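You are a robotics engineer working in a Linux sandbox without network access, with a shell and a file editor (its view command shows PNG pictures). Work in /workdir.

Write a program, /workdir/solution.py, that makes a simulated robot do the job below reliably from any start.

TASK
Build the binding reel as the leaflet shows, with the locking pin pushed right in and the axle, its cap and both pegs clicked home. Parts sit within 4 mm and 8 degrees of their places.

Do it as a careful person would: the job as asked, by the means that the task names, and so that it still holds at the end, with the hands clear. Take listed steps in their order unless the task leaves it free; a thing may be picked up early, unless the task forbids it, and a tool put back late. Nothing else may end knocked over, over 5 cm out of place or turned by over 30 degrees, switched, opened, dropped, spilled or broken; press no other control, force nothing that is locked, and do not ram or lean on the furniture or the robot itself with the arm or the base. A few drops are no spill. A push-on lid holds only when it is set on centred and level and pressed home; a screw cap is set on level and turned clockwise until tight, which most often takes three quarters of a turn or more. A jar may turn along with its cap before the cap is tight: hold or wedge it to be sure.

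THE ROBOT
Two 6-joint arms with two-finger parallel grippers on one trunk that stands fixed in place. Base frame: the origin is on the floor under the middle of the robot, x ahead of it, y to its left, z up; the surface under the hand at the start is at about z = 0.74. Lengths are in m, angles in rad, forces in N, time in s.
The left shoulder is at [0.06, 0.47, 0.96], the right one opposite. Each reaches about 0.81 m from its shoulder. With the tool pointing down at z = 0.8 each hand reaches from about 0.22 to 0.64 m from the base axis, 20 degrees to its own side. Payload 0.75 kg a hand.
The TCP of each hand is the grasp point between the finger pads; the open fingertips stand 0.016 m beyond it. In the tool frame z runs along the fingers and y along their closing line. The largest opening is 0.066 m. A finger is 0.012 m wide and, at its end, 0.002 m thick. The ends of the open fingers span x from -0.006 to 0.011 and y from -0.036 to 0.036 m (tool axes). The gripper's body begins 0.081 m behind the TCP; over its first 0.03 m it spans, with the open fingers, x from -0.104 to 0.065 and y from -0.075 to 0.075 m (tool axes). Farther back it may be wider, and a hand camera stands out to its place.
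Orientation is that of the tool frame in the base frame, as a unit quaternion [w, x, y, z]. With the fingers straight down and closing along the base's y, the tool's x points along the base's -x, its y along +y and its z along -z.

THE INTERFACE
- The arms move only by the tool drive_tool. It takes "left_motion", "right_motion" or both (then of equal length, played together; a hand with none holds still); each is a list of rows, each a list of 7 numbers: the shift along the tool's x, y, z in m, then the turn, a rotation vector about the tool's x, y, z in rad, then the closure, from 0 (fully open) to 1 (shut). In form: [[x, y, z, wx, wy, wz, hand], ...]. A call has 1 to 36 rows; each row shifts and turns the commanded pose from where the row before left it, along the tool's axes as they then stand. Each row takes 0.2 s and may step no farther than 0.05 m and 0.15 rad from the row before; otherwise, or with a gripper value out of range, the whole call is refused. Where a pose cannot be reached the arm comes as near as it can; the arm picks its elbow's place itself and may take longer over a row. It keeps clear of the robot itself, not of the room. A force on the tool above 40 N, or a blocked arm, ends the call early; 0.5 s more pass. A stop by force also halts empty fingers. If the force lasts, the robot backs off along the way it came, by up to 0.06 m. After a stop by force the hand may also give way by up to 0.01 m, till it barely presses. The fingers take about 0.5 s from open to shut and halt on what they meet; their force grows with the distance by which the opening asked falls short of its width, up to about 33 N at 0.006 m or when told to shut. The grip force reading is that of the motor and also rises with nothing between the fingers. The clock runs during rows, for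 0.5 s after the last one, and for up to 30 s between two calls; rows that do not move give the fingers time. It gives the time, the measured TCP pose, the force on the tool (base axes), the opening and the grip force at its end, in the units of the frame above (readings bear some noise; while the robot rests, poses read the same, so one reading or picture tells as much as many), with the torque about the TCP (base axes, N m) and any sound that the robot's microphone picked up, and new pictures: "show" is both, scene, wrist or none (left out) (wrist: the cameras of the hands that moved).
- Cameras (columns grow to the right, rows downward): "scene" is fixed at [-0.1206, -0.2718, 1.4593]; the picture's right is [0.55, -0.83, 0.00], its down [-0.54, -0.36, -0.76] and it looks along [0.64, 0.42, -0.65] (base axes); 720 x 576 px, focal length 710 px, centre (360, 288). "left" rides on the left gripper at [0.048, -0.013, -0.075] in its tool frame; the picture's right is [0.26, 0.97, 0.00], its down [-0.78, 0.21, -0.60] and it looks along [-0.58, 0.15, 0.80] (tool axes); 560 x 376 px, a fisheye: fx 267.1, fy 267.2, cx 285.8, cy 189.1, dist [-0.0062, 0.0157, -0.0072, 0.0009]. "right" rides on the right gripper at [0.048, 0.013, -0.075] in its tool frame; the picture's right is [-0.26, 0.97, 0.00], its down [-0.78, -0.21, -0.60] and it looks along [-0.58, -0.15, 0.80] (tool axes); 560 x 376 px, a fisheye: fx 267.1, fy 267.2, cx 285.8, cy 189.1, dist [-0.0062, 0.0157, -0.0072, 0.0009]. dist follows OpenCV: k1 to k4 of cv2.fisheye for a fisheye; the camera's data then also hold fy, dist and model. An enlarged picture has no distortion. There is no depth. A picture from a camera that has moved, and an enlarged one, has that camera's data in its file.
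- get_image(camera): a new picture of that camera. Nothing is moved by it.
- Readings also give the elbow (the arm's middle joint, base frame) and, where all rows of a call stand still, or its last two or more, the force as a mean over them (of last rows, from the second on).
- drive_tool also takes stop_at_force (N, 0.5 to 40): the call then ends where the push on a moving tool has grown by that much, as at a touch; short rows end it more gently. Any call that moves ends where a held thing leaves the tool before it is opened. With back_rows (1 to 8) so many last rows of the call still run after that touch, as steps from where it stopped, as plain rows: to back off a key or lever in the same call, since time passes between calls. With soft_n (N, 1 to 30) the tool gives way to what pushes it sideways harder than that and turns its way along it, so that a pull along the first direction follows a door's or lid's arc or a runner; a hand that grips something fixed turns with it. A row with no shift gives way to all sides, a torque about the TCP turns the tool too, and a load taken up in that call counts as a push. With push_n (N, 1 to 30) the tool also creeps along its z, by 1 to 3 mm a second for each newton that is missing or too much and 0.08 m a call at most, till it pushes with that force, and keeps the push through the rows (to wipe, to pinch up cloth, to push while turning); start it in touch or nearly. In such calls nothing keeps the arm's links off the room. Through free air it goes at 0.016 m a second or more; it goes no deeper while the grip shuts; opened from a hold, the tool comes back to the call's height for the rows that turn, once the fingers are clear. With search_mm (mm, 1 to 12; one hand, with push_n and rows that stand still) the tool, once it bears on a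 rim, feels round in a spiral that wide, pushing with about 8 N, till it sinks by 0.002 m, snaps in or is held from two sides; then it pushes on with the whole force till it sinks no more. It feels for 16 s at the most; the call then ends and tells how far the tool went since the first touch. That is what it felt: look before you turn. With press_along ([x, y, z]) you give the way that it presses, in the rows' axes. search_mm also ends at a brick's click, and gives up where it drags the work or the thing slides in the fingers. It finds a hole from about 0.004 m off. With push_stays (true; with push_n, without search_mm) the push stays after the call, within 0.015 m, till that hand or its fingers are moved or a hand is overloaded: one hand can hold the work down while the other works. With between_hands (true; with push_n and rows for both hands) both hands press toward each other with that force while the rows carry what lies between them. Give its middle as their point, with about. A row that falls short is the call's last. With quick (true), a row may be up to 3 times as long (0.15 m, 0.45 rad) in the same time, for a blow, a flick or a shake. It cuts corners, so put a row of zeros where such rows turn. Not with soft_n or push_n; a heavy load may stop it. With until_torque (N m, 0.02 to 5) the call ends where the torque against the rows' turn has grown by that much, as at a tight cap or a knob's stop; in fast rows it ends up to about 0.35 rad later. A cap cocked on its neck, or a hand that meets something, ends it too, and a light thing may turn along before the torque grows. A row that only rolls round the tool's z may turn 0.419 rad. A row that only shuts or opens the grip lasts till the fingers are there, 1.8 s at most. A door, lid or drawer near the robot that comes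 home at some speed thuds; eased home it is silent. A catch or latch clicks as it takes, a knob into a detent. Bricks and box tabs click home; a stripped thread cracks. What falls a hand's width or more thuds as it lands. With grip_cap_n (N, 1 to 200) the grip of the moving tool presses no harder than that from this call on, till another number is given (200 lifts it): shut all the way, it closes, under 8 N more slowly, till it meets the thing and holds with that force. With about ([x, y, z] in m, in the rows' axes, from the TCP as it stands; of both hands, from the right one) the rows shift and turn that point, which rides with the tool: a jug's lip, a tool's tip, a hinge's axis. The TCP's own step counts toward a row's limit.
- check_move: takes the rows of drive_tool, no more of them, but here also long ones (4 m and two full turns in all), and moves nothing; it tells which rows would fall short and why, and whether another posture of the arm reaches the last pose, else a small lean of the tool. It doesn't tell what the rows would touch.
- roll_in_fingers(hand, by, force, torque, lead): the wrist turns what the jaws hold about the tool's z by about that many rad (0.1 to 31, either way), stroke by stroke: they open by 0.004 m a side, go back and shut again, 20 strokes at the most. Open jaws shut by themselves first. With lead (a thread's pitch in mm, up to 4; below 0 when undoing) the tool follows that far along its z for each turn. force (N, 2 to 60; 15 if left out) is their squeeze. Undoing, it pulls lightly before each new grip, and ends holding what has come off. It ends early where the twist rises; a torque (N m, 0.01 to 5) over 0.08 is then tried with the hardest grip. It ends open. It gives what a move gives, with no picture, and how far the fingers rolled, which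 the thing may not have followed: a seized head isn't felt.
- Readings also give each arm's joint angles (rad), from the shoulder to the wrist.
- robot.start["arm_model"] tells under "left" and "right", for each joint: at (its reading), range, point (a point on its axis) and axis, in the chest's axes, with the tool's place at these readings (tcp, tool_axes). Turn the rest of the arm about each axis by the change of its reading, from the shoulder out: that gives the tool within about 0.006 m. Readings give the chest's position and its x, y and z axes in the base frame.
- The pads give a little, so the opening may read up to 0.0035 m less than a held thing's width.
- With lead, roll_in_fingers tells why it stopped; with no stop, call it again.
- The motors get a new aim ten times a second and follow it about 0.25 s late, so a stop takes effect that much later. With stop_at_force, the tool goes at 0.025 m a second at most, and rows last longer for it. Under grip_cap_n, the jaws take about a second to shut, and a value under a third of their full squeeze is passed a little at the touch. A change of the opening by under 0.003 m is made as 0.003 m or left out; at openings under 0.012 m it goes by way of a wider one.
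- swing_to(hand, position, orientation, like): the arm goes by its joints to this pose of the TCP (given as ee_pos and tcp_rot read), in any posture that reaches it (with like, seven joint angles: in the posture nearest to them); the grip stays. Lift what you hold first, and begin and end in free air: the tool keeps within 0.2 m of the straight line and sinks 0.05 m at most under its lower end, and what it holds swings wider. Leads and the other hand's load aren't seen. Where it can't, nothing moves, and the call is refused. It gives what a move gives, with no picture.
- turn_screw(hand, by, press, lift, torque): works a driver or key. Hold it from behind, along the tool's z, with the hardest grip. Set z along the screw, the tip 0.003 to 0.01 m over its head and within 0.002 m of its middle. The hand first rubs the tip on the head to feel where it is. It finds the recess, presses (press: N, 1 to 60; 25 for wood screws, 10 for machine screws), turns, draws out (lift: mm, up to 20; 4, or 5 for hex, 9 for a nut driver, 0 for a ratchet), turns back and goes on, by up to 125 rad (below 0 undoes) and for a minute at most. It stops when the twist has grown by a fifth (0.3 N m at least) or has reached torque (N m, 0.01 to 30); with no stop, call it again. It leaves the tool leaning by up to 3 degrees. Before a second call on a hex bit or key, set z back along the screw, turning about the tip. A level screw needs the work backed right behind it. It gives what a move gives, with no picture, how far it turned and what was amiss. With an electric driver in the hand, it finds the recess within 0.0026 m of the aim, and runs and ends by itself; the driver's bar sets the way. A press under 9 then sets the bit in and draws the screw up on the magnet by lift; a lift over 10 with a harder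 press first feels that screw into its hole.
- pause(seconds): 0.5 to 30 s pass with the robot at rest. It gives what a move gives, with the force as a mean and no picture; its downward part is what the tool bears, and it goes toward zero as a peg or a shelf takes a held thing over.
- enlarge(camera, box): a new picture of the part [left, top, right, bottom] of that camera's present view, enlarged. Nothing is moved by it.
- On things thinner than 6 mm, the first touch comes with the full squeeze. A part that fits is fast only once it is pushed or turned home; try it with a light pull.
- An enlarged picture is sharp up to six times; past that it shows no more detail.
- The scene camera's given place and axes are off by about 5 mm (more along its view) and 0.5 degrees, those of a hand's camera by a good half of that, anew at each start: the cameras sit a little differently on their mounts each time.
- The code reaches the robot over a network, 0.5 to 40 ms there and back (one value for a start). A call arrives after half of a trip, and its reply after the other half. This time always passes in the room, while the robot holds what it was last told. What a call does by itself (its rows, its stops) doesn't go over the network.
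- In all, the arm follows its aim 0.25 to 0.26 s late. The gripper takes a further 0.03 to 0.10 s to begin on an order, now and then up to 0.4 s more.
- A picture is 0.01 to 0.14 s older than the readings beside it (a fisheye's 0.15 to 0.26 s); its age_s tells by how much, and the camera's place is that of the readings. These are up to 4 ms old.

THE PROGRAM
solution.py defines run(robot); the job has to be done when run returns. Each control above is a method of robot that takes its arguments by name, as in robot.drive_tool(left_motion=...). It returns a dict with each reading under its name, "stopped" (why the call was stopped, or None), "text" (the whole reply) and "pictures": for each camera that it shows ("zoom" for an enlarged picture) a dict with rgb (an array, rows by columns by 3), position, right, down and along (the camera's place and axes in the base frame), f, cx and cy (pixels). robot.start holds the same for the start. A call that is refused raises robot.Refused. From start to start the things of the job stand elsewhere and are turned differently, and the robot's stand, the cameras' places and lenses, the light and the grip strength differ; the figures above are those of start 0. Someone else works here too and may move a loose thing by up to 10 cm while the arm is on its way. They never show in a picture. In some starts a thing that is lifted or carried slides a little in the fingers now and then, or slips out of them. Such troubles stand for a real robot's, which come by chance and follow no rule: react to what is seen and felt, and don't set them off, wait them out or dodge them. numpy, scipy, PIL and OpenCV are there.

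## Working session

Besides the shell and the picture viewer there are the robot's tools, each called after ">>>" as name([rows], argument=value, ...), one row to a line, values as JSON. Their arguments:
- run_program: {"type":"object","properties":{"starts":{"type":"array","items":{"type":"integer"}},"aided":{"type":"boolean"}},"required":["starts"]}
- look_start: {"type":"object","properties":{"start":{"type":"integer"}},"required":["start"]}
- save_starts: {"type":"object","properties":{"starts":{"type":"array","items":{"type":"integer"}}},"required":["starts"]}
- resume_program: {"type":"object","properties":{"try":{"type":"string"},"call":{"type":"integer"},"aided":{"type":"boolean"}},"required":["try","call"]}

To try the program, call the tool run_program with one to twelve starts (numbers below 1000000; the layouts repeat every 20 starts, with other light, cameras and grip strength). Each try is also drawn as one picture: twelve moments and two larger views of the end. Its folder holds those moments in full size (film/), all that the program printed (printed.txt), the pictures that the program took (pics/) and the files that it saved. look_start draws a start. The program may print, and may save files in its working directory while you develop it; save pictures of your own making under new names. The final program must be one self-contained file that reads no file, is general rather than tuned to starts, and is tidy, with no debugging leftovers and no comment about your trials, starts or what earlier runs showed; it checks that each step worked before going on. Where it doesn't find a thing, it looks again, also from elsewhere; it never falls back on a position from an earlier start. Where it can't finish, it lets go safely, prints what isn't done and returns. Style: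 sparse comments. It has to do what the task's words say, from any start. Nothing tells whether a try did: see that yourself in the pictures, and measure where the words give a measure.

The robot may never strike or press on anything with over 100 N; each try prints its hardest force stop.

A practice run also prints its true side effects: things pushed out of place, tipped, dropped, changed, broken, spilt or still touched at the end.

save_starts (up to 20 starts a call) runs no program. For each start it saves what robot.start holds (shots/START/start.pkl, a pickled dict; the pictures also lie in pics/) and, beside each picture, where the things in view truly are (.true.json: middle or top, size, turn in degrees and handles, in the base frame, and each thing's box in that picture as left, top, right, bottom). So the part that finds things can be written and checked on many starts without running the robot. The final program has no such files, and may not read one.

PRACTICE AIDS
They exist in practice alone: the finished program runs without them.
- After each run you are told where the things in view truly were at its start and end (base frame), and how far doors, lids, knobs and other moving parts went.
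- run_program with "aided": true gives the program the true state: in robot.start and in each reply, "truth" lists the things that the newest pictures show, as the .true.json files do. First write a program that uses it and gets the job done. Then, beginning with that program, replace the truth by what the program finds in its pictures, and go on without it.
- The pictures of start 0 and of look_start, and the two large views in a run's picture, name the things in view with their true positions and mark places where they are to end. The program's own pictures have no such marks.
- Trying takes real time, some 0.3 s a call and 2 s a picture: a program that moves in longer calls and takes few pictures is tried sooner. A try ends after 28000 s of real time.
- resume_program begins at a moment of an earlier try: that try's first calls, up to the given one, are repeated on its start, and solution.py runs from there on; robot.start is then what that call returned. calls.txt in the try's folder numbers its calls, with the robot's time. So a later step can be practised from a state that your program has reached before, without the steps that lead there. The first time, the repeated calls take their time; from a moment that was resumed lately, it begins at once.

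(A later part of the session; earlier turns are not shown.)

```bash
cd /workdir; cat src/parts.py src/world.py src/eyes.py; cat exp/bore.py
```

```text
TABLE, TRAY, DECK = 0.74, 0.748, 0.022
SOCKET = np.array([-0.08, 0.022, DECK])
PEG_HOLES = np.array([[-0.05, -0.062, DECK], [0.002, -0.062, DECK]])
PIN_HEIGHT, AXLE_HEIGHT = 0.015, 0.1
TIP = np.array([0.0037, 0.0, 0.0164])


def span(middle, half):
    return middle - half, middle + half


def base_shape():
    x, y, _ = SOCKET
    s = Shape().box(span(0, 0.13), span(0, 0.085), (0.002, DECK), WALNUT, foot=0.4)
    s.box(span(x, 0.0237), span(y, 0.0317), (DECK, 0.0517), WALNUT, foot=0.3, sides=0.6)
    s.frame(span(x, 0.0124), span(y, 0.0205), 0.0517, hole=True)
    for k in (1, -1):
        s.bore((x, y + k * 0.0317, DECK + PIN_HEIGHT), Y, 0.005, 0.4)
    for hole in PEG_HOLES:
        s.bore(hole, Z, 0.0042)
    return s


def post_shape():
    s = Shape().box(span(0, 0.0119), span(0, 0.0199), (0, 0.12), WOOD)
    s.bore((0, 0.0199, PIN_HEIGHT), Y, 0.0048).bore((0, -0.0199, PIN_HEIGHT), Y, 0.0048)
    return s.bore((0.0122, 0, AXLE_HEIGHT), X, 0.013).bore((0.0122, 0, AXLE_HEIGHT), X, 0.0054, 0.6)


def wheel(radius, half, colour, bevel, mouth):
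    s = Shape().rod(span(0, half), radius, colour, (bevel, bevel))
    return s.bore(Z * half, Z, mouth).bore(-Z * half, Z, mouth)


def peg_shape():
    s = Shape().rod((0.012, 0.042), 0.007, WOOD).rod((0, 0.012), 0.004, WOOD, (0.0015, 0), (1, 0))
    return s.rod((0.042, 0.056), 0.004, WOOD, (0, 0.0015), (0, 1))


def bar_shape():
    s = Shape().box(span(0, 0.0379), span(0, 0.0108), (0, 0.0119), WALNUT, foot=0.5)
    return s.bore((0.026, 0, 0.0119), Z, 0.0046).bore((-0.026, 0, 0.0119), Z, 0.0046)


def tray_shape(colour, cradles):
    s = Shape(0.0008).block(span(0, 0.145), span(0, 0.12), (0, 0.008), colour)
    for k in (1, -1):
        s.block(span(k * 0.1475, 0.0025), span(0, 0.125), (0, 0.009), WOOD)
        s.block(span(0, 0.15), span(k * 0.1225, 0.0025), (0, 0.009), WOOD)
    for x, y, dx, dy, top in np.array(cradles) / 1000:
        s.block(span(x, dx), span(y, dy), (0.008, top), WOOD)
    s.frame(span(0, 0.15), span(0, 0.125), 0.009, 0.5).frame(span(0, 0.15), span(0, 0.125), 0, 0.3)
    return s.frame(span(0, 0.145), span(0, 0.12), 0.009)


def crank_shape():
    return wheel(0.055, 0.004, YELLOW, 0.0015, 0.007).block(span(0.036, 0.008), span(0, 0.008), (0.004, 0.03), WOOD)


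SHAPES = {
    # The cradles' blocks: middle, half size and top, in mm.
    "red tray": tray_shape(PINK, [
        (85, 70, 29, 21, 28), (100, -20, 10, 10, 24), (100, -80, 10, 10, 24), (-96, 75, 7, 12, 13),
        (-33, 68.5, 4, 2.5, 17), (-33, 81.5, 4, 2.5, 17), (-54.5, -4, 4, 4, 26), (-35.5, -4, 4, 4, 26),
        (-54.5, -70, 4, 4, 26), (-35.5, -70, 4, 4, 26)]),
    "green tray": tray_shape(GREEN, [
        (-70, 52, 16, 7, 13), (-70, 52, 6, 14, 13.5), (-70, -29, 16, 8, 13.5), (-70, -30, 6, 16, 13.5),
        (75, 81, 20, 10, 30), (75, 81, 30, 4, 14), (75, 14, 15, 22, 23), (75, 14, 26, 15, 14),
        (75, -54, 20, 10, 30), (75, -54, 30, 4, 14)]),
    "base": base_shape(),
    "post": post_shape(),
    "pin": Shape().rod((0, 0.066), 0.004, BRASS, (0.0015, 0), (1, 0)).rod((0.066, 0.086), 0.009, RED, (0, 0.002)),
    "axle": Shape().rod((0, 0.104), 0.005, ANY, (0.0015, 0.0015)).rod((0.016, 0.0205), 0.008, ANY),
    "spacer": wheel(0.013, 0.008, BLACK, 0.0008, 0.007),
    "plain disc": wheel(0.055, 0.004, TEAL, 0.0015, 0.007),
    "roll": wheel(0.0377, 0.016, RED, 0, 0.013),
    "crank disc": crank_shape(),
    "cap": Shape(0.00025).rod((0, 0.018), 0.0137, RED, (0.0007, 0.0007)).bore((0, 0, 0), Z, 0.0067)
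                         .rod((0.018, 0.0198), 0.0073, RED, ends=(0, 0.5)),
    "first peg": peg_shape(),
    "second peg": peg_shape(),
    "bar": bar_shape(),
}
KNUCKLE = ((-21, -30), (20, -30), (25, -35), (27.5, -42), (26.5, -49), (21, -56), (18, -81), (-21, -81), (-27, -44))


@lru_cache(256)
def hand_shape(gap_mm):
    s = Shape()
    for k in (1, -1):
        def spot(x, y, z):
            return TIP[0] + x / 1000, k * (gap_mm / 2 + y + 0.1 * (16.4 - z)) / 1000, z / 1000
        s.hull([spot(x, y, 16.4) for x in (-4.8, 4.8) for y in (0.2, 1.2)]
               + [spot(x, y, -30) for x, y in ((-21, 0.2), (19.7, 0.2), (-15, 17.6), (14, 17.6))], BLACK)
        s.hull([spot(x * narrow, y, z) for x, z in KNUCKLE for y, narrow in ((0.2, 1), (19, 0.72))], BLACK)
        s.path([spot(-21.6, 0, -30), spot(-5, 0, 16.4), spot(5, 0, 16.4), spot(20, 0, -30)])
        s.path([spot(4.4, 0, -30), spot(-1.35, 0, -1.25), spot(-11.6, 0, -30)], hole=True)
    s.block(span(0, 0.033), span(0, 0.076), (-0.11, -0.081), BLACK)
    s.block((0.033, 0.065), span(0, 0.036), (-0.105, -0.07), BLACK)
    s.block((-0.113, -0.033), span(0, 0.026), (-0.147, -0.085), BLACK)
    return s.block(span(0, 0.033), span(0, 0.033), (-0.225, -0.11), BLACK)


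def arm_shape(hand, q):
    root, _, elbow, wrist = chain(hand, q)[1][:4]
    return Shape().beam(root, elbow, 0.045).beam(elbow, wrist, 0.035)


def lying(x, y, z, heading):
    """A round part with its z level at that heading and its x pointing down."""
    return flat(x, y, z, np.radians(heading)) @ pose(R=rot(Y * np.pi / 2))


def on_axle(height):
    return lying(SOCKET[0] + 0.012 + height, SOCKET[1], DECK + AXLE_HEIGHT, 0)


# Each part goes in along its -z: where it waits, its place on the base, and how far from that it first engages.
Part = namedtuple("Part", "tray cradle host place stroke")
PARTS = {
    "post": Part("red tray", flat(0.085, 0.07, 0.008, -np.pi / 2), "base", pose(SOCKET), 0.03),
    "pin": Part("red tray", lying(-0.019, 0.075, 0.017, 180), "base",
                lying(SOCKET[0], SOCKET[1] + 0.034, DECK + PIN_HEIGHT, -90), 0.066),
    "axle": Part("red tray", lying(-0.045, 0.024, 0.025, -90), "post", on_axle(-0.016), 0.016),
    "spacer": Part("green tray", lying(-0.07, 0.052, 0.021, -90), "axle", on_axle(0.0143), 0.0817),
    "plain disc": Part("green tray", lying(0.075, 0.081, 0.063, -90), "axle", on_axle(0.0263), 0.0657),
    "roll": Part("green tray", lying(0.075, 0.014, 0.046, -90), "axle", on_axle(0.0463), 0.0577),
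    "crank disc": Part("green tray", lying(0.075, -0.054, 0.063, -90), "axle", on_axle(0.0663), 0.0257),
    "cap": Part("green tray", lying(-0.07, -0.02, 0.022, -90), "axle", on_axle(0.0715), 0.0165),
    "first peg": Part("red tray", pose((0.1, -0.02, 0.008)), "base", pose(PEG_HOLES[0] - 0.012 * Z), 0.012),
    "second peg": Part("red tray", pose((0.1, -0.08, 0.008)), "base", pose(PEG_HOLES[1] - 0.012 * Z), 0.012),
    "bar": Part("red tray", None, "base", pose(PEG_HOLES.mean(0) + 0.03 * Z), 0.014),
}


class World:
    """Kalman filter over a tree of frames (hands, cameras, things) and the offsets of the arms' joints."""

    WOBBLE = doubt(0.8, 0.25)

    def __init__(self, start):
        self.q = {hand: read_joints(start, hand) for hand in SIDE}
        self.gap = {hand: start[hand + "_finger_gap"] for hand in SIDE}
        self.offsets = {hand: np.zeros(6) for hand in SIDE}
        self.local, self.parent, self.slot, self.clicks = {}, {}, {}, 0
        self.P = np.zeros((0, 0))
        for hand in SIDE:
            self.reset(hand + " joints", np.diag([0.018, 0.015, 0.015, 0.035, 0.04, 0.06]) ** 2)
            self.put(hand, None, np.eye(4), self.WOBBLE)

    def reset(self, name, cov):
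        if name not in self.slot:
            self.slot[name] = slice(len(self.P), len(self.P) + 6)
            self.P = np.pad(self.P, (0, 6))
        i = self.slot[name]
        self.P[i] = self.P[:, i] = 0
        self.P[i, i] = cov

    def put(self, name, parent, T, cov):
        self.local[name], self.parent[name] = T, parent
        self.reset(name, cov)

    def loosen(self, name, cov):
        self.P[self.slot[name], self.slot[name]] += cov

    def play(self, name):
        """The covariance of a small move that a thing can make unnoticed, where it now is."""
        parent, T = self.parent[name], self.local[name]
        if parent in SIDE:
            return carried(doubt((1.2, 0.15, 1.2), (0.5, 2.5, 0.5)), inv(T) @ pose(TIP))
        if name not in PARTS:
            return doubt((1.5, 1.5, 0.02), (0.02, 0.02, 0.6))
        if parent != PARTS[name].host:
            return carried(doubt((1.5, 1.5, 0.3), (0.7, 0.7, 2)), pose(R=T[:3, :3].T))
        if name == "post":
            return carried(doubt(0.2, (0.6, 1.2, 0.4)), along(PIN_HEIGHT))
        return doubt((0.2, 0.2, 0.2 if name == "axle" else 1.5), (0.7, 0.7, 0.1))

    def shake(self, *names):
        for name in names:
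            self.loosen(name, self.play(name))

    def read(self, reply):
        """Take in new readings. What the joint offsets don't explain of a hand's place changes as it moves."""
        self.clicks += "snap" in reply["text"] or "click" in reply["text"]
        for hand in SIDE:
            q, i = read_joints(reply, hand), self.slot[hand]
            keep = np.exp(-max(np.linalg.norm(q - self.q[hand]) - 0.003, 0) / 0.8)
            self.P[i] *= keep
            self.P[:, i] *= keep
            self.loosen(hand, (1 - keep ** 2) * self.WOBBLE)
            self.local[hand] = stepped(np.eye(4), keep * step_of(np.eye(4), self.local[hand]))
            self.q[hand], self.gap[hand] = q, reply[hand + "_finger_gap"]

    def tool(self, hand, q):
        return fk(hand, q + self.offsets[hand]) @ self.local[hand]

    def joints_for(self, hand, T, margin=0.0):
        q = ik(hand, T @ inv(self.local[hand]), margin)
        return None if q is None else q - self.offsets[hand]

    def pose(self, name):
        if name in SIDE:
            return self.tool(name, self.q[name])
        return np.eye(4) if name is None else self.pose(self.parent[name]) @ self.local[name]

    def bodies(self):
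        found = {name: (shape, self.pose(name)) for name, shape in SHAPES.items() if name in self.local}
        for hand in SIDE:
            found[hand] = hand_shape(round(self.gap[hand] * 1000)), self.pose(hand)
            found[hand + " arm"] = arm_shape(hand, self.q[hand] + self.offsets[hand]), np.eye(4)
        return found

    def family(self, name):
        """A thing and all that it carries."""
        return [name] + [member for child, parent in self.parent.items() if parent == name for member in self.family(child)]

    def slope(self, name):
        """How the frame shifts and turns, in its own axes, with each of the filter's states."""
        if name is None:
            return np.zeros((6, len(self.P)))
        J = adjoint(inv(self.local[name])) @ self.slope(self.parent[name])
        J[:, self.slot[name]] = np.eye(6)
        if name in SIDE:
            back = np.kron(np.eye(2), self.pose(name)[:3, :3].T)
            J[:, self.slot[name + " joints"]] = back @ jacobian(name, self.q[name] + self.offsets[name])
        return J

    def relation(self, a, b):
        M = inv(self.pose(a)) @ self.pose(b)
        return M, self.slope(b) - adjoint(inv(M)) @ self.slope(a)

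    def between(self, a, b):
        """The pose of b in the frame of a, and its covariance in the axes of b."""
        M, J = self.relation(a, b)
        return M, J @ self.P @ J.T

    def attach(self, name, parent):
        (M, J), i = self.relation(parent, name), self.slot[name]
        self.P[i] = J @ self.P
        self.P[:, i] = self.P @ J.T
        self.local[name], self.parent[name] = M, parent

    def observe(self, a, b, seen):
        local, offsets, x = dict(self.local), dict(self.offsets), np.zeros(len(self.P))
        soften = np.linalg.inv(np.eye(6) + seen.info @ doubt(0.08, 0.06))
        info, pull = soften @ seen.info, soften @ seen.pull
        for _ in range(3):
            M, J = self.relation(a, b)
            gain = self.P @ J.T @ np.linalg.inv(np.eye(6) + info @ J @ self.P @ J.T)
            x = gain @ (pull + info @ (J @ x - step_of(seen.pose, M)))
            self.local = {name: stepped(T, x[self.slot[name]]) for name, T in local.items()}
            self.offsets = {hand: offsets[hand] + x[self.slot[hand + " joints"]] for hand in SIDE}
        self.P -= gain @ info @ J @ self.P
        self.P = (self.P + self.P.T) / 2


def white_of(rgb):
    """The camera's colour cast, from the pixels that are nearly grey."""
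    rgb = np.asarray(rgb, float)[::3, ::3, :3].reshape(-1, 3)
    value = rgb.max(1)
    white = np.median(rgb[(value - rgb.min(1) < 0.2 * value) & (value > 90) & (value < 245)], 0)
    return white / white.mean()


class Eyes:
    """Takes pictures and tells the world's filter where the things in them are."""

    def __init__(self, robot, world):
        self.robot, self.world, self.lens, self.white = robot, world, {}, {}
        for camera, data in robot.start["pictures"].items():
            self.white[camera] = white_of(data["rgb"])
            pic = self.lens[camera] = Picture(data, self.white[camera])
            if camera in SIDE:
                mount = inv(read_pose(robot.start, camera)) @ pic.pose
                world.put(camera + " camera", camera, mount, doubt((3, 3, 5), 0.35))
            else:
                world.put("scene camera", None, pic.pose, doubt((4, 4, 7), 0.4))

    def shoot(self, camera, spots=()):
        """The whole view, and an enlarged picture of each ball (centre, radius) that is in it."""
        self.world.read(self.robot.pause(seconds=0.5))
        lens, view = self.lens[camera], inv(self.world.pose(camera + " camera"))
        shots = [self.robot.get_image(camera=camera)["pictures"][camera]]
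        for centre, radius in spots:
            c = at(view, centre)
            px, half = lens.project(c), max(radius / np.linalg.norm(c) * lens.f[0], 45)
            if c[2] > 0 and lens.shows(px, 10) and half < 190:
                px = np.clip(px, half, np.maximum(lens.size - half, half))
                box = np.clip(np.r_[px - half, px + half], 0, np.tile(lens.size, 2))
                shots.append(self.robot.enlarge(camera=camera, box=[int(b) for b in box])["pictures"]["zoom"])
        return [Picture(data, self.white[camera]) for data in shots]

    def match(self, camera, pics, name, looser=0):
        view = inv(self.world.pose(camera + " camera"))
        bodies = {other: (shape, view @ T) for other, (shape, T) in self.world.bodies().items()}
        M, cov = self.world.between(camera + " camera", name)
        shape = bodies.pop(name)[0]
        return fit(pics, shape, M, 2 * cov + doubt(0.5, 0.2) + looser, list(bodies.values()))

    def measure(self, camera, pics, name):
        """Refine where a thing is; tells whether it was seen. A poor match is tried again with more leeway."""
        seen, leeway = self.match(camera, pics, name), 0
        if seen is None or seen.support < 40 * seen.share:
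            return False
        for wider in (3, 8):
            if seen.share < 0.72 - 0.02 * wider:
                play = wider ** 2 * (self.world.play(name) if name in SHAPES else doubt(1.5, 0.2))
                other = self.match(camera, pics, name, play)
                if other and other.share > max(seen.share + 0.13, 0.6) and other.support > 1.15 * seen.support:
                    seen, leeway = other, play
        good = seen.share > (0.58 if name == "base" else 0.42) and seen.support > 25
        if good:
            self.world.loosen(name if name in SHAPES else name + " camera", leeway)
            self.world.observe(camera + " camera", name, seen)
        return good

    def look(self, camera, names, spots=()):
        pics = self.shoot(camera, spots)
        return {name for name in names if self.measure(camera, pics, name)}

    def find(self, camera, name, middle, reach, least, spots=(), again=False):
        """Search the view for a thing that lies loose; tells whether a match of at least that share was found."""
        world, pics, options = self.world, self.shoot(camera, spots), []
        view = inv(world.pose(camera + " camera"))
        others = {other: (shape, view @ T) for other, (shape, T) in world.bodies().items()}
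        load = {member: inv(others[name][1]) @ others.pop(member)[1] for member in world.family(name)[::-1]}
        for score, T in likely_poses(world, camera, pics[0], name, middle, reach):
            around = [*others.values(), *[(SHAPES[member], view @ T @ load[member]) for member in load if member != name]]
            leeway = doubt((8, 8, 10), 3) if name in SUPPORTS else carried(doubt(4, 7), pose(SHAPES[name].middle))
            seen = fit(pics, SHAPES[name], view @ T, leeway, around)
            if seen and seen.share > least and seen.support > 30 and score > 0.5:
                options.append((score * seen.share ** 3, T, seen))
        if options:
            _, T, seen = max(options, key=lambda option: option[0])
            off = step_of(world.between(camera + " camera", name)[0], seen.pose)
            if again and off @ np.linalg.solve(world.between(camera + " camera", name)[1] + doubt(1, 1), off) < 25:
                world.shake(name)
            elif name in SUPPORTS:
                world.put(name, None, level(T), doubt((30, 30, 0.3), (0.1, 0.1, 10)))
            else:
                world.put(name, None, T, carried(doubt((30, 30, 5), 10), pose(SHAPES[name].middle, T[:3, :3].T)))
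            world.observe(camera + " camera", name, seen)
        return bool(options)

    def calibrate(self, hand):
        """Find how the hand's camera sits from the outlines of its open fingers."""
        return self.look(hand, [hand], [(at(self.world.pose(hand), (0.004, 0, 0)), 0.055)])

def _run(robot):
    job = Job(robot); world = job.world
    start = int(os.getcwd().split("start")[-1])
    if start % 2:
        for n, r, h in (("plain disc", .055, .004), ("roll", .0377, .016), ("crank disc", .055, .004)):
            HOLDS[n].spare[:] = [g for face in (1, -1) for g in grasps((-r / 2 - .002, 0, face * h), -face * Z, Y, X, (0,), .0035, r - .001, SNUG)]
            HOLDS[n].spare[:] = [g._replace(pose=pose(at(g.pose, TIP) - g.pose[:3, 2] * -.0003) @ pose(R=g.pose[:3, :3] @ rot(Y * .45)) @ pose(-TIP - X * -.0048)) for g in HOLDS[n].spare]
    Choices.worth = lambda self, hand, i, passes=2: 1.0 if i < 2 else 0.05
    job.survey()
    for name in ("plain disc", "roll", "crank disc")[::1 if start % 4 < 2 else -1]:
        try:
            job.fetch(name); hand = world.parent[name]; arm = job.arms[hand]
            B = world.pose("base"); room = Room(world, hand); R = SHAPES[name].corners[:, 0].max(); G = inv(world.local[name])
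            opts = []
            for yaw in np.arange(12) * np.pi / 6:
                for flip in (1, -1):
                    for spin in np.arange(12) * np.pi / 6:
                        T = pose(at(B, (.05, 0, DECK))) @ spun(yaw) @ pose(R=rot(Y * (np.pi / 2 + flip * .8))) @ spun(spin)
                        T = raised(T, at(B, (0, 0, DECK))[2] + .01 - at(T, SHAPES[name].corners)[:, 2].min()) @ G
                        opts.append((room.rate([T, raised(T, .05)], .005) * (2 - T[2, 2]), T))
            score, T = best(opts); print("lay", name, score)
            job.go(hand, raised(T, .05)); arm.line(T); arm.grip(.066); arm.line(T @ along(-.05)); arm.line(raised(arm.pose, .05))
            job.lose(name)
            for k in range(3):
                try:
                    job.fetch(name); break
                except Trouble as t:
                    job.recover(t); job.lose(name)
            if world.parent[name] in SIDE:
                print("GOT", name, world.gap[world.parent[name]]); say("GOT", name, k)
                job.fetch(name); say("PASSED", name)
                job.put_down(world.parent[name], name)
        except Trouble as t:
            job.recover(t); say("trouble", name, t); job.finish()
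            if world.parent[name] is None and world.pose(name)[2, 3] < .8: break
        stamp(job, name)
```

```bash
cd /workdir; cat src/find.py src/slide.py exp/dev.py
```

```text
# The directions, in a thing's own frame, that may point down when it lies loose.
RESTS = {"post": (-Z, X, -X, Y, -Y), "pin": (X - 0.076 * Z,), "axle": (X + 0.036 * Z,), "spacer": (X, -Z),
         "plain disc": (X, -Z), "roll": (X, -Z), "crank disc": (X, -Z, Z - 0.31 * X), "cap": (X, Z, -Z),
         "first peg": (X, -Z), "second peg": (X, -Z), "bar": (-Z, Y)}
SUPPORTS = "base", "red tray", "green tray"
TABLE_MIDDLE, TABLE_HALF = np.array([0.46, 0.2]), np.array([0.3, 0.66])


def resting_poses(name):
    """Ways in which a thing can lie on a level support with its middle over the origin."""
    shape, poses = SHAPES[name], []
    for down in RESTS.get(name, [-Z]):
        T = inv(aim(shape.middle, -down, X if abs(down[1]) > 0.5 else Y))
        T = raised(T, -at(T, shape.corners)[:, 2].min())
        alike = shape.tubes and abs(down[2]) == 1 and down[0] == 0 and name != "crank disc"
        poses += [spun(yaw) @ T for yaw in np.linspace(0, 2 * np.pi, 1 if alike else 48, endpoint=False)]
    return poses


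def support_height(bodies, point):
    tops = [bodies[name][1][2, 3] + (DECK if name == "base" else TRAY - TABLE) for name in SUPPORTS
            if name in bodies and (abs(at(inv(bodies[name][1]), point)[:2]) < SHAPES[name].corners[:, :2].max(0)).all()]
    return max(tops, default=TABLE)


def edge_field(image, faint):
    """Edge strengths from 0 to 1 as complex numbers whose angles are twice those of the edges."""
    g = (cv2.Scharr(image, -1, 1, 0) + 1j * cv2.Scharr(image, -1, 0, 1)) / 16
    g = (np.atleast_3d(g) ** 2).sum(2)
    return g / (np.abs(g) + faint ** 2)


def top_view(pic, camera, grid, colours, others):
    """The picture laid on a level grid, as planes of evidence for these colours and for edges."""
    eye, local = camera[:3, 3], at(inv(camera), grid)
    pixel = np.linalg.norm(local, axis=2).min() / pic.f[0]
    pic = pic.reduced(max(int(np.linalg.norm(grid[0, 1] - grid[0, 0]) / pixel), 1))
    px = pic.project(local)
    rgb, coarse = pic.sample(pic.rgb, px), grid[::3, ::3]
    rays, hidden = unit(coarse - eye).reshape(-1, 3), False
    for name, (shape, T) in others.items():
        far, colour = shape.first_hit(at(inv(T), eye), rays @ T[:3, :3])
        hidden |= np.isfinite(far) & ((colour == WOOD) | (name not in SUPPORTS))
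    hidden = cv2.resize(hidden.reshape(coarse.shape[:2]).astype(np.float32), grid.shape[1::-1])
    edges = edge_field(np.log(rgb + 25), 0.12)
    planes = [looks_like(rgb, colour) for colour in colours] + [edges.real, edges.imag]
    return np.float32(planes * ((1 - hidden) * pic.shows(px, 1) * (local[..., 2] > 0)))


def stencil(solids, T, eye, centre, cell, half, colours):
    """What the planes of a top view would show round `centre` with these (colour, corners) at pose T."""
    paint = np.zeros((2 * half + 1,) * 2, np.uint8)
    for colour, corners in sorted(solids, key=lambda solid: at(T, solid[1])[:, 2].max()):
        rays = at(T, corners) - eye
        spots = (eye + rays * (centre[2] - eye[2]) / rays[:, 2:] - centre)[:, 1::-1] / cell + half
        cv2.fillConvexPoly(paint, cv2.convexHull(np.round(spots * 8).astype(np.int32)), colour + 1, shift=3)
    body = np.float32(paint > 0)
    ring, edges = cv2.dilate(body, np.ones((7, 7))) - body, edge_field(cv2.blur(body, (3, 3)), 0.4)
    planes = [(inside - ring * inside.sum() / (ring.sum() + 1)) / body.sum()
              for inside in (np.float32(paint == colour + 1) for colour in colours)]
    return np.float32(planes + [part / np.abs(edges).sum() for part in (edges.real, edges.imag)])


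def likely_poses(world, camera, pic, name, middle, reach, count=8):
    """Where a thing, with all that it carries, may lie within that reach of a point, by matching its silhouette."""
    shape, view, tile = SHAPES[name], world.pose(camera + " camera"), 56
    others, eye = world.bodies(), view[:3, 3]
    solids = [(solid.colour, at(inv(world.pose(name)) @ others[member][1], solid.points))
              for member in world.family(name) for solid in SHAPES[member].solids]
    others = {other: body for other, body in others.items() if other not in world.family(name)}
    colours = list({colour for colour, _ in solids} - {ANY})
    cell = max(shape.radius / 24, 0.001)
    half, poses, found = int(shape.radius / cell * 1.5) + 8, resting_poses(name), []
    counts, size = np.ceil(np.multiply(reach, 2) / cell / tile).astype(int), tile + 2 * half
    x, y = (m + (np.arange(n * tile + 2 * half) - half - n * tile / 2) * cell for m, n in zip(middle, counts))
    height = TABLE + (shape.middle[2] if name in SUPPORTS else 0.02)
    grid = np.dstack([*np.meshgrid(x, y, indexing="ij"), np.full((len(x), len(y)), height)])
    planes = top_view(pic, view, grid, colours, others)
    for i, j in np.ndindex(*counts):
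        patch = planes[:, i * tile:i * tile + size, j * tile:j * tile + size]
        if np.abs(patch[:len(colours) or 2]).sum() < 40:
            continue
        centre, spectrum = grid[i * tile + size // 2, j * tile + size // 2], fft.rfft2(patch, (160, 160))
        floor = support_height(others, centre) if name in PARTS else TABLE
        for T in poses:
            lift = floor + at(T, shape.middle)[2] - height
            T = pose(centre + (centre - eye) * lift / (height - eye[2]) - Z * at(T, shape.middle)[2]) @ T
            wanted = fft.rfft2(stencil(solids, T, eye, centre, cell, half, colours), (160, 160))
            _, score, _, spot = cv2.minMaxLoc(fft.irfft2((spectrum * wanted.conj()).sum(0))[:tile, :tile])
            shift = (np.array(spot[::-1]) - tile // 2) * cell * (1 + lift / (height - eye[2]))
            found.append((score, pose(np.r_[shift, 0]) @ T))
    kept = []
    for score, T in sorted(found, key=lambda pair: -pair[0]):
        if len(kept) < count and all(np.linalg.norm(at(T, shape.middle) - at(other, shape.middle)) > shape.radius / 3
                                     or np.linalg.norm(apart(T, other)[3:]) > 0.45 for _, other in kept):
            kept.append((score, T))
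    return kept


# On the table's plane, points and directions are complex numbers.
BASE_HALF, TRAY_HALF = 0.13 + 0.085j, 0.15 + 0.125j
BASE_DRAG, BASE_RADIUS = 9.0, 0.125
Shove = namedtuple("Shove", "point force length")
SHOVES = Shove(*map(np.array, zip(*[
    (k * point, k * inward * np.exp(1j * skew), length)
    for point, inward in [(x + 0.085j, -1j) for x in (-0.108, -0.055, 0, 0.055, 0.108)]
    + [(0.13 + y * 1j, -1) for y in (-0.062, 0, 0.062)]
    for k in (1, -1) for skew in (-0.4, -0.2, 0, 0.2, 0.4) for length in (0.014, 0.026, 0.042, 0.06)])))


def planar(T):
    return T[0, 3] + 1j * T[1, 3], yaw_of(T)


def spatial(c, z=0.0):
    return np.stack(np.broadcast_arrays(np.real(c), np.imag(c), z), -1)


def shoved(place, yaw, shove, part=1.0):
    """Where the base gets to when it is pushed at a point of its edge."""
    turn = (np.conj(shove.point) * shove.force).imag / BASE_RADIUS ** 2 * shove.length * part
    return place + shove.force * shove.length * part * np.exp(1j * (yaw + turn / 2)), yaw + turn


def base_clearance(world, place, yaw):
    """How far the base there keeps from the trays, the leaflet and the table's front edge."""
    def corners(c, a, half):
        return [c + k * np.exp(1j * a) * h for k in (1, -1) for h in (half, np.conj(half))]

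    def outside(points, c, a, half):
        local = [(p - c) * np.exp(-1j * a) for p in points]
        return [np.maximum(abs(p.real) - half.real, abs(p.imag) - half.imag) for p in local]

    trays, own = [planar(world.pose(name)) for name in OWNER], corners(place, yaw, BASE_HALF)
    gaps = [0.21 - abs((p - (trays[0][0] + trays[1][0]) / 2).real + 0.005) for p in own]
    for tray in trays:
        gaps += outside(own, *tray, TRAY_HALF) + outside(corners(*tray, TRAY_HALF), place, yaw, BASE_HALF)
    return np.min(gaps, 0)


def station_rating(rooms, B):
    """How easily the hands reach their work with the base at pose B."""
    return min(max(rooms[OWNER[PARTS[name].tray]].ease(B @ PARTS[name].place @ spun(spin) @ grasp.pose)[1]
                   for spin in spins for grasp in HOLDS[name].grasps[-2:])
               for name, spins in (("post", [0]), ("roll", [-1.2, 1.2]), ("cap", [-1.2, -0.9, 0.9, 1.2])))


def base_station(world):
    """Where the base has to stand for both hands to reach their work, with the axle toward the robot."""
    rooms, options = {hand: Room(world, hand) for hand in SIDE}, []
    middle = np.mean([world.pose(name)[0, 3] for name in OWNER])
    for x in middle + np.arange(-0.06, 0.001, 0.015):
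        for yaw in np.radians([160, 167, 174, 181]):
            for y in np.arange(0.07, 0.28, 0.01):
                free, B = base_clearance(world, x + 1j * y, yaw), flat(x, y, TABLE, yaw)
                if free > 0.02:
                    options.append((min(station_rating(rooms, B), 0.9) + min(free, 0.035) * 5 + 0.2 * yaw - 0.3 * (x + y), B))
    return best(options)[1]


def within_reach(world, point, force):
    """Roughly, whether either hand can push there in that direction without its shoulder giving way too far."""
    fine = False
    for hand in SIDE:
        arm = point - complex(*shoulder(hand)[:2])
        near = np.min([abs(arm - 0.216 * force * lean) for lean in (0.3, 0.3 + 0.5j, 0.3 - 0.5j, 0.5j, -0.5j)], 0)
        fine |= (near < 0.57) & (abs(arm * (np.conj(arm) * force).imag) < 0.42)
    return fine & ((point - 0.03 * force).real < leaflet_foot(world) - 0.01)


def first_shove(world, goal, allowed, depth=14, beam=300):
    """The number of the shove that begins the best way toward the goal, by a beam search; None if none is worth it."""
    def left(place, yaw):
        turn = np.maximum(abs(yaw - heading) - 0.07, 0)
        return np.maximum(abs(place - target) - 0.012, 0) / (0.012 + 0.06 * np.minimum(turn, 0.3)) + turn / 0.05

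    place, yaw = map(np.atleast_1d, planar(world.pose("base")))
    target, heading = planar(goal)
    heading, first, visited = yaw[0] + wrap(heading - yaw[0]), None, []
    least, chosen = min(0.014, base_clearance(world, place, yaw)[0] - 0.002), (left(place, yaw)[0], None)
    for step in range(1, depth):
        if chosen[0] <= 0.4 * step:
            break
        ends = [shoved(place[:, None], yaw[:, None], SHOVES, part) for part in (0, 0.5, 1)]
        fine = np.all([within_reach(world, p + SHOVES.point * np.exp(1j * a), SHOVES.force * np.exp(1j * a))
                       for p, a in ends[::2]] + [base_clearance(world, *end) > least for end in ends[1:]], 0)
        row, column = np.nonzero(fine & (allowed | (step > 1)))
        place, yaw, first = ends[2][0][row, column], ends[2][1][row, column], column if step == 1 else first[row]
        cells = np.round([place.real / 0.01, place.imag / 0.01, yaw / 0.05]).T @ (1, 1e3, 1e6)
        order = np.argsort(left(place, yaw))
        order = order[np.sort(np.unique(cells[order], return_index=True)[1])]
        order = order[~np.isin(cells[order], visited)][:beam]
        if not len(order):
            break
        place, yaw, first, visited = place[order], yaw[order], first[order], np.r_[visited, cells[order]]
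        chosen = min(chosen, (left(place, yaw)[0] + 0.4 * step, first[0]), key=lambda pair: pair[0])
    return chosen[1]


def shove_poses(world, shove, hands):
    """The hand and its poses for a shove, from beside the base's edge to the end: (score, (hand, poses))."""
    place, yaw = planar(world.pose("base"))
    track = [p + np.exp(1j * a) * shove.point for p, a in (shoved(place, yaw, shove, t) for t in np.linspace(0, 1, 5))]
    ahead = spatial(shove.force * np.exp(1j * shoved(place, yaw, shove, 0.5)[1]))
    side, options = np.cross(Z, ahead), []
    for hand in hands:
        room = Room(world, hand, 0, skip=("base", *ROBOT))
        for lean in (0.4, 0.2, 0.0):
            for sway in (-0.7, -0.35, 0, 0.35, 0.7):
                for k in (1, -1):
                    back = ahead * (0.005 + 0.004 * (0.4 - lean) / 0.4)
                    poses = [aim(spatial(p, TABLE + 0.011) - back, lean * ahead + sway * side - Z, k * side) @ pose(-TIP)
                             for p in track]
                    begin = pose(-0.012 * spatial(shove.force * np.exp(1j * yaw))) @ poses[0]
                    score = room.rate([begin, raised(begin, 0.05), poses[2], poses[4]], 0.005)
                    options.append((score * (1 + lean - 0.3 * abs(sway)), (hand, [begin, *poses])))
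    return best(options)


def plan_shove(world, goal, hands):
    """The next shove, its hand and its poses; None if the base can't be brought nearer to the goal."""
    allowed = np.ones(len(SHOVES.point), bool)
    while (i := first_shove(world, goal, allowed)) is not None:
        shove = Shove(*(column[i] for column in SHOVES))
        score, (hand, poses) = shove_poses(world, shove, hands)
        if score > 0.2:
            return shove, hand, poses
        allowed &= (SHOVES.point != shove.point) | (SHOVES.length < shove.length)


import pickle, time, os
np.set_printoptions(suppress=True, precision=2, linewidth=200)
say, TRACE = print, open("trace.txt", "w", buffering=1)
def print(*a, **k): say(*a, **k, file=TRACE)
T0 = time.time()
MM = np.array([1e3] * 3 + [57.3] * 3)
TRUE = {"reel base": "base", "reel post": "post", "locking pin": "pin", "binding roll": "roll", "guide bar": "bar",
        "reel axle": "axle", "axle cap": "cap", "guide peg": "peg", "green parts tray": "green tray", "red parts tray": "red tray"}


class Spy:
    """Development wrapper: counts calls and keeps replies."""
    def __init__(self, robot, n=0):
        self.r, self.n, self.start, self.Refused, self.truth, self.log = robot, n, robot.start, robot.Refused, {}, []
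        self.note(robot.start)

    def note(self, reply):
        for t in reply.get("truth") or []:
            self.truth[TRUE.get(t["name"], t["name"])] = dict(t, n=self.n)
        if "t" in reply:
            self.last = reply

    def __getattr__(self, name):
        if name.startswith("__"): raise AttributeError(name)
        def call(**kw):
            self.n += 1
            if time.time() - T0 > 6000 or self.last["t"] > 2600: raise TimeoutError("dev limit")
            reply = getattr(self.r, name)(**kw)
            self.note(reply)
            self.log.append((self.n, name, kw, {k: v for k, v in reply.items() if k != "pictures"}))
            odd = [l for l in reply["text"].split("\n") if not l.startswith(("t:", "left_e", "right_e", "left_mean", "right_mean", "left_tcp", "right_tcp", "left_con", "right_con", "left_mom", "right_mom", "left_fin", "right_fin", "left_grip_f", "right_grip_f", "left_joint", "right_joint", "chest", "left joints", "right joints", "stops so far"))] if "t" in reply else []
            if odd: print("   #%d" % self.n, name, odd, reply["stopped"] or "")
            return reply
        return call

    def __getstate__(self):
        return {}


def true_flat(spy, name):
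    t = spy.truth[name]
    yaw = np.radians(t["yaw"])
    if "tray" in name: yaw = wrap(2 * (yaw + np.pi / 2)) / 2
    return flat(t["centre"][0], t["centre"][1], TABLE, yaw)


def overlay(pic, items, others=()):
    im = np.ascontiguousarray(np.clip(pic.rgb, 0, 255).astype(np.uint8)[..., ::-1])
    for k, (shape, M) in enumerate(items):
        e = visible_edges(pic, shape, M, [o for j, o in enumerate(items) if j != k] + list(others), 4.0)
        if len(e["p"]):
            o, s = edge_peaks(pic, e, 3, 1)
            for p, oo, ss in zip(e["px"], o[:, 0], s[:, 0]):
                x, y = np.round(p).astype(int)
                im[y:y + 2, x:x + 2] = (0, 255, 0) if abs(oo) < 1.5 and ss > .15 else (255, 0, 255)
    return im


_match, _look, _shoot, _find, _mount, _slide, _survey, _init = Eyes.match, Eyes.look, Eyes.shoot, Eyes.find, Job.mount, Job.slide_base, Job.survey, Job.__init__
def match(self, camera, pics, name, *a, **k):
    M = self.world.between(camera + " camera", name)[0]
    f = _match(self, camera, pics, name, *a, **k)
    d = step_of(M, f.pose) * MM if f else 0
    self.notes.append(f"{name} {f.share:.2f}/{f.support:.0f} {np.linalg.norm(d[:3]):.1f}mm {np.linalg.norm(d[3:]):.1f}d" if f else name + " -")
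    return f
def small(w): return dict(w.__dict__, P=w.P.astype(np.float32))
def shoot(self, camera, *a, **k):
    self.notes = []
    pics = _shoot(self, camera, *a, **k)
    os.makedirs("looks", exist_ok=True)
    jpg = lambda p: cv2.imencode(".jpg", np.clip(p.rgb, 0, 255).round().astype(np.uint8)[..., ::-1], [cv2.IMWRITE_JPEG_QUALITY, 97, cv2.IMWRITE_JPEG_SAMPLING_FACTOR, cv2.IMWRITE_JPEG_SAMPLING_FACTOR_444])[1]
    pickle.dump((camera, self.world.__dict__, [dict(p.__dict__, rgb=jpg(p), tone=None) for p in pics]), open("looks/%04d.pkl" % self.robot.n, "wb"))
    return pics
def look(self, camera, *a, **k):
    seen = _look(self, camera, *a, **k)
    print(f" #{self.robot.n} {camera[0]}:", "; ".join(self.notes))
    pickle.dump(small(self.world), open("looks/%04d.after" % self.robot.n, "wb"))
    return seen
def find(self, camera, name, *a, **k):
    global fit
    _fit, shares = fit, []
    def fit(*a, **k):
        f = _fit(*a, **k); shares.append(f"{f.share:.2f}/{f.support:.0f}" if f else "-"); return f
    try: seen = _find(self, camera, name, *a, **k)
    finally: fit = _fit
    t = self.robot.truth.get("peg" if "peg" in name else name)
    print(f" #{self.robot.n} find {camera[0]} {name} {seen}", *shares, "err", t and (np.array(t["centre"]) - at(self.world.pose(name), SHAPES[name].middle)) * 1000)
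    pickle.dump(small(self.world), open("looks/%04d.after" % self.robot.n, "wb"))
    return seen
def stamp(job, tag):
    print(f"== {tag} call {job.robot.n} t {job.robot.last['t']} real {time.time() - T0:.0f} cpu {time.process_time():.0f}")
def mount(self, name):
    try: _mount(self, name)
    finally: truly(self, name); stamp(self, name)
def slide(self):
    _slide(self); stamp(self, "slid")
def survey(self):
    _survey(self); stamp(self, "survey")
def init(self, robot):
    _init(self, Spy(robot)); JOBS.append(self)
JOBS = []
Eyes.match, Eyes.look, Eyes.shoot, Eyes.find, Job.mount, Job.slide_base, Job.survey, Job.__init__ = match, look, shoot, find, mount, slide, survey, init


def truly(job, name):
    spy = job.robot
    if "base" not in spy.truth: return
    B = true_flat(spy, "base")
    t = spy.truth.get("peg" if "peg" in name else name)
    if t: print("  TRUE", name, "age", spy.n - t["n"], (at(inv(B), t["centre"]) - at(PARTS[name].place, SHAPES[name].middle)) * 1000, "tilt", t["tilt"], "base", spy.truth["base"]["centre"], spy.truth["base"]["yaw"])


_run = run
def run(robot):
    import traceback
    try:
        _run(robot)
        say(*[l[:150] for l in open("trace.txt") if l.startswith(("Giving", "Trying"))][-4:], "END")
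    except BaseException:
        print(traceback.format_exc()); say("FAILED", traceback.format_exc().split("\n")[-2])
    pickle.dump(JOBS[0].robot.log, open("log.pkl", "wb"))
    stamp(JOBS[0], "end")
```

```bash
cd /workdir; cat tmp/ed.py; cat tmp/lg.py; for r in runs/03[4-9]_start*; do if grep -q "left the tool" $r/trace.txt 2>/dev/null; then echo "== $r"; grep -B4 -A1 "left the tool" $r/trace.txt | cut -c1-170 | head -24; fi; done | head -150
```

```text
def sub(path, old, new, n=1):
    s = open(path).read()
    assert s.count(old) >= 1, (path, old)
    open(path, "w").write(s.replace(old, new, n))
def between(path, a, b, new):
    s = open(path).read(); i = s.index(a); j = s.index(b, i) if b else len(s)
    open(path, "w").write(s[:i] + new + s[j:])
# usage: lg.py run from to [hand]
exec(open('/workdir/tmp/lib.py').read())
L=pickle.load(open(sorted(glob.glob(f'/workdir/runs/{sys.argv[1]}*'))[0]+'/log.pkl','rb'))
for n,name,kw,r in L:
    if int(sys.argv[2])<=n<=int(sys.argv[3]) and 't' in r and name=='drive_tool':
        h=sys.argv[4] if len(sys.argv)>4 else 'left' if 'left_motion' in kw else 'right'
        rows=np.array(kw.get('left_motion') or kw.get('right_motion'))
        print(n,r['t'],'L' if 'left_motion' in kw else 'R',len(rows),'c%.2f'%rows[-1,6],np.array(r[h+'_ee_pos'])*1000,'F',r[h+'_contact_force'],'M',r[h+'_moment'],'gap',r[h+'_finger_gap'],*(['q',np.delete(r[h+'_joint angles'],2)] if os.environ.get('Q') else []),(r['stopped'] or '')[30:70], 'SNAP'*('snap' in r['text']),'THUD'*('thud' in r['text']))
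== runs/037_start21
  gap 0.0267 off [ 0.04  0.14 -0.5   0.33 -0.7   0.28]
 #811 r: cap 0.49/473 0.3mm 0.8d; cap 0.49/474 0.3mm 0.8d; cap 0.49/474 0.3mm 0.8d
  in hand [-0.77  0.14 -0.6   0.45 -0.07  0.09]
place cap -0.04 [ 0.11  0.98 -0.17]
   #812 drive_tool ['heard: thud', 'stopped in row 20 (right hand): the held thing left the tool; the commanded pose is now the measured one'] stopped in row 20 (right ha
Trying again: the right arm was stopped: stopped in row 20 (right hand): the held thing left the tool; the commanded pose is now the measured one.
SEARCH cap [0.37 0.05 1.01]
== runs/037_start27
  gap 0.0267 off [ 0.04 -0.46 -0.    0.16  0.49  0.15]
 #902 l: cap 0.54/480 0.2mm 0.9d; cap 0.53/479 0.2mm 1.0d; cap 0.52/478 0.2mm 1.0d
  in hand [ 0.12 -0.39 -0.59 -0.28 -0.74  0.02]
place cap -0.12 [ 0.99 -0.11 -0.01]
   #903 drive_tool ['heard: thud', 'stopped in row 16 (left hand): the held thing left the tool; the commanded pose is now the measured one'] stopped in row 16 (left hand
Trying again: the left arm was stopped: stopped in row 16 (left hand): the held thing left the tool; the commanded pose is now the measured one.
SEARCH cap [0.37 0.11 0.98]
== runs/038_start21
  gap 0.0125 off [-0.21 -0.01  0.55  0.01 -0.65  0.09]
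 #961 l: second peg 0.78/363 0.6mm 1.3d
  in hand [-0.35 -1.22  0.65 -2.07  0.19 -0.09]
place second peg 0.79 [-0.17 -0.65 -0.74]
   #962 drive_tool ['stopped in row 32 (left hand): the held thing left the tool; the commanded pose is now the measured one'] stopped in row 32 (left hand): the held thi
Trying again: the left arm was stopped: stopped in row 32 (left hand): the held thing left the tool; the commanded pose is now the measured one.
SEARCH second peg [0.43 0.19 0.83]
== runs/038_start30
fetch pin from red tray left 0.27 [ 0.47 -0.   -0.88]
 #188 l: red tray 0.75/230 1.3mm 0.6d; pin 0.84/374 1.3mm 0.4d
  trim 0.8642573747163851
  gap 0.0065 off [-0.26  0.28  0.56 -0.38 -0.64 -0.58]
   #192 drive_tool ['stopped in row 7 (left hand): the held thing left the tool; the commanded pose is now the measured one'] stopped in row 7 (left hand): the held thing
Trying again: the left arm was stopped: stopped in row 7 (left hand): the held thing left the tool; the commanded pose is now the measured one.
SEARCH pin [0.3  0.67 0.81]
== runs/038_start31
  gap 0.0126 off [ 0.26 -0.07  0.04  0.55 -0.44 -0.71]
 #718 l: second peg 0.84/324 0.6mm 0.3d
  in hand [ 0.44 -0.33  0.41 -0.62 -0.45 -0.18]
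place second peg 0.8 [-0.2  -0.6  -0.77]
   #719 drive_tool ['heard: thud', 'stopped in row 17 (left hand): the held thing left the tool; the commanded pose is now the measured one'] stopped in row 17 (left hand
Trying again: the left arm was stopped: stopped in row 17 (left hand): the held thing left the tool; the commanded pose is now the measured one.
SEARCH second peg [0.43 0.27 0.89]
```

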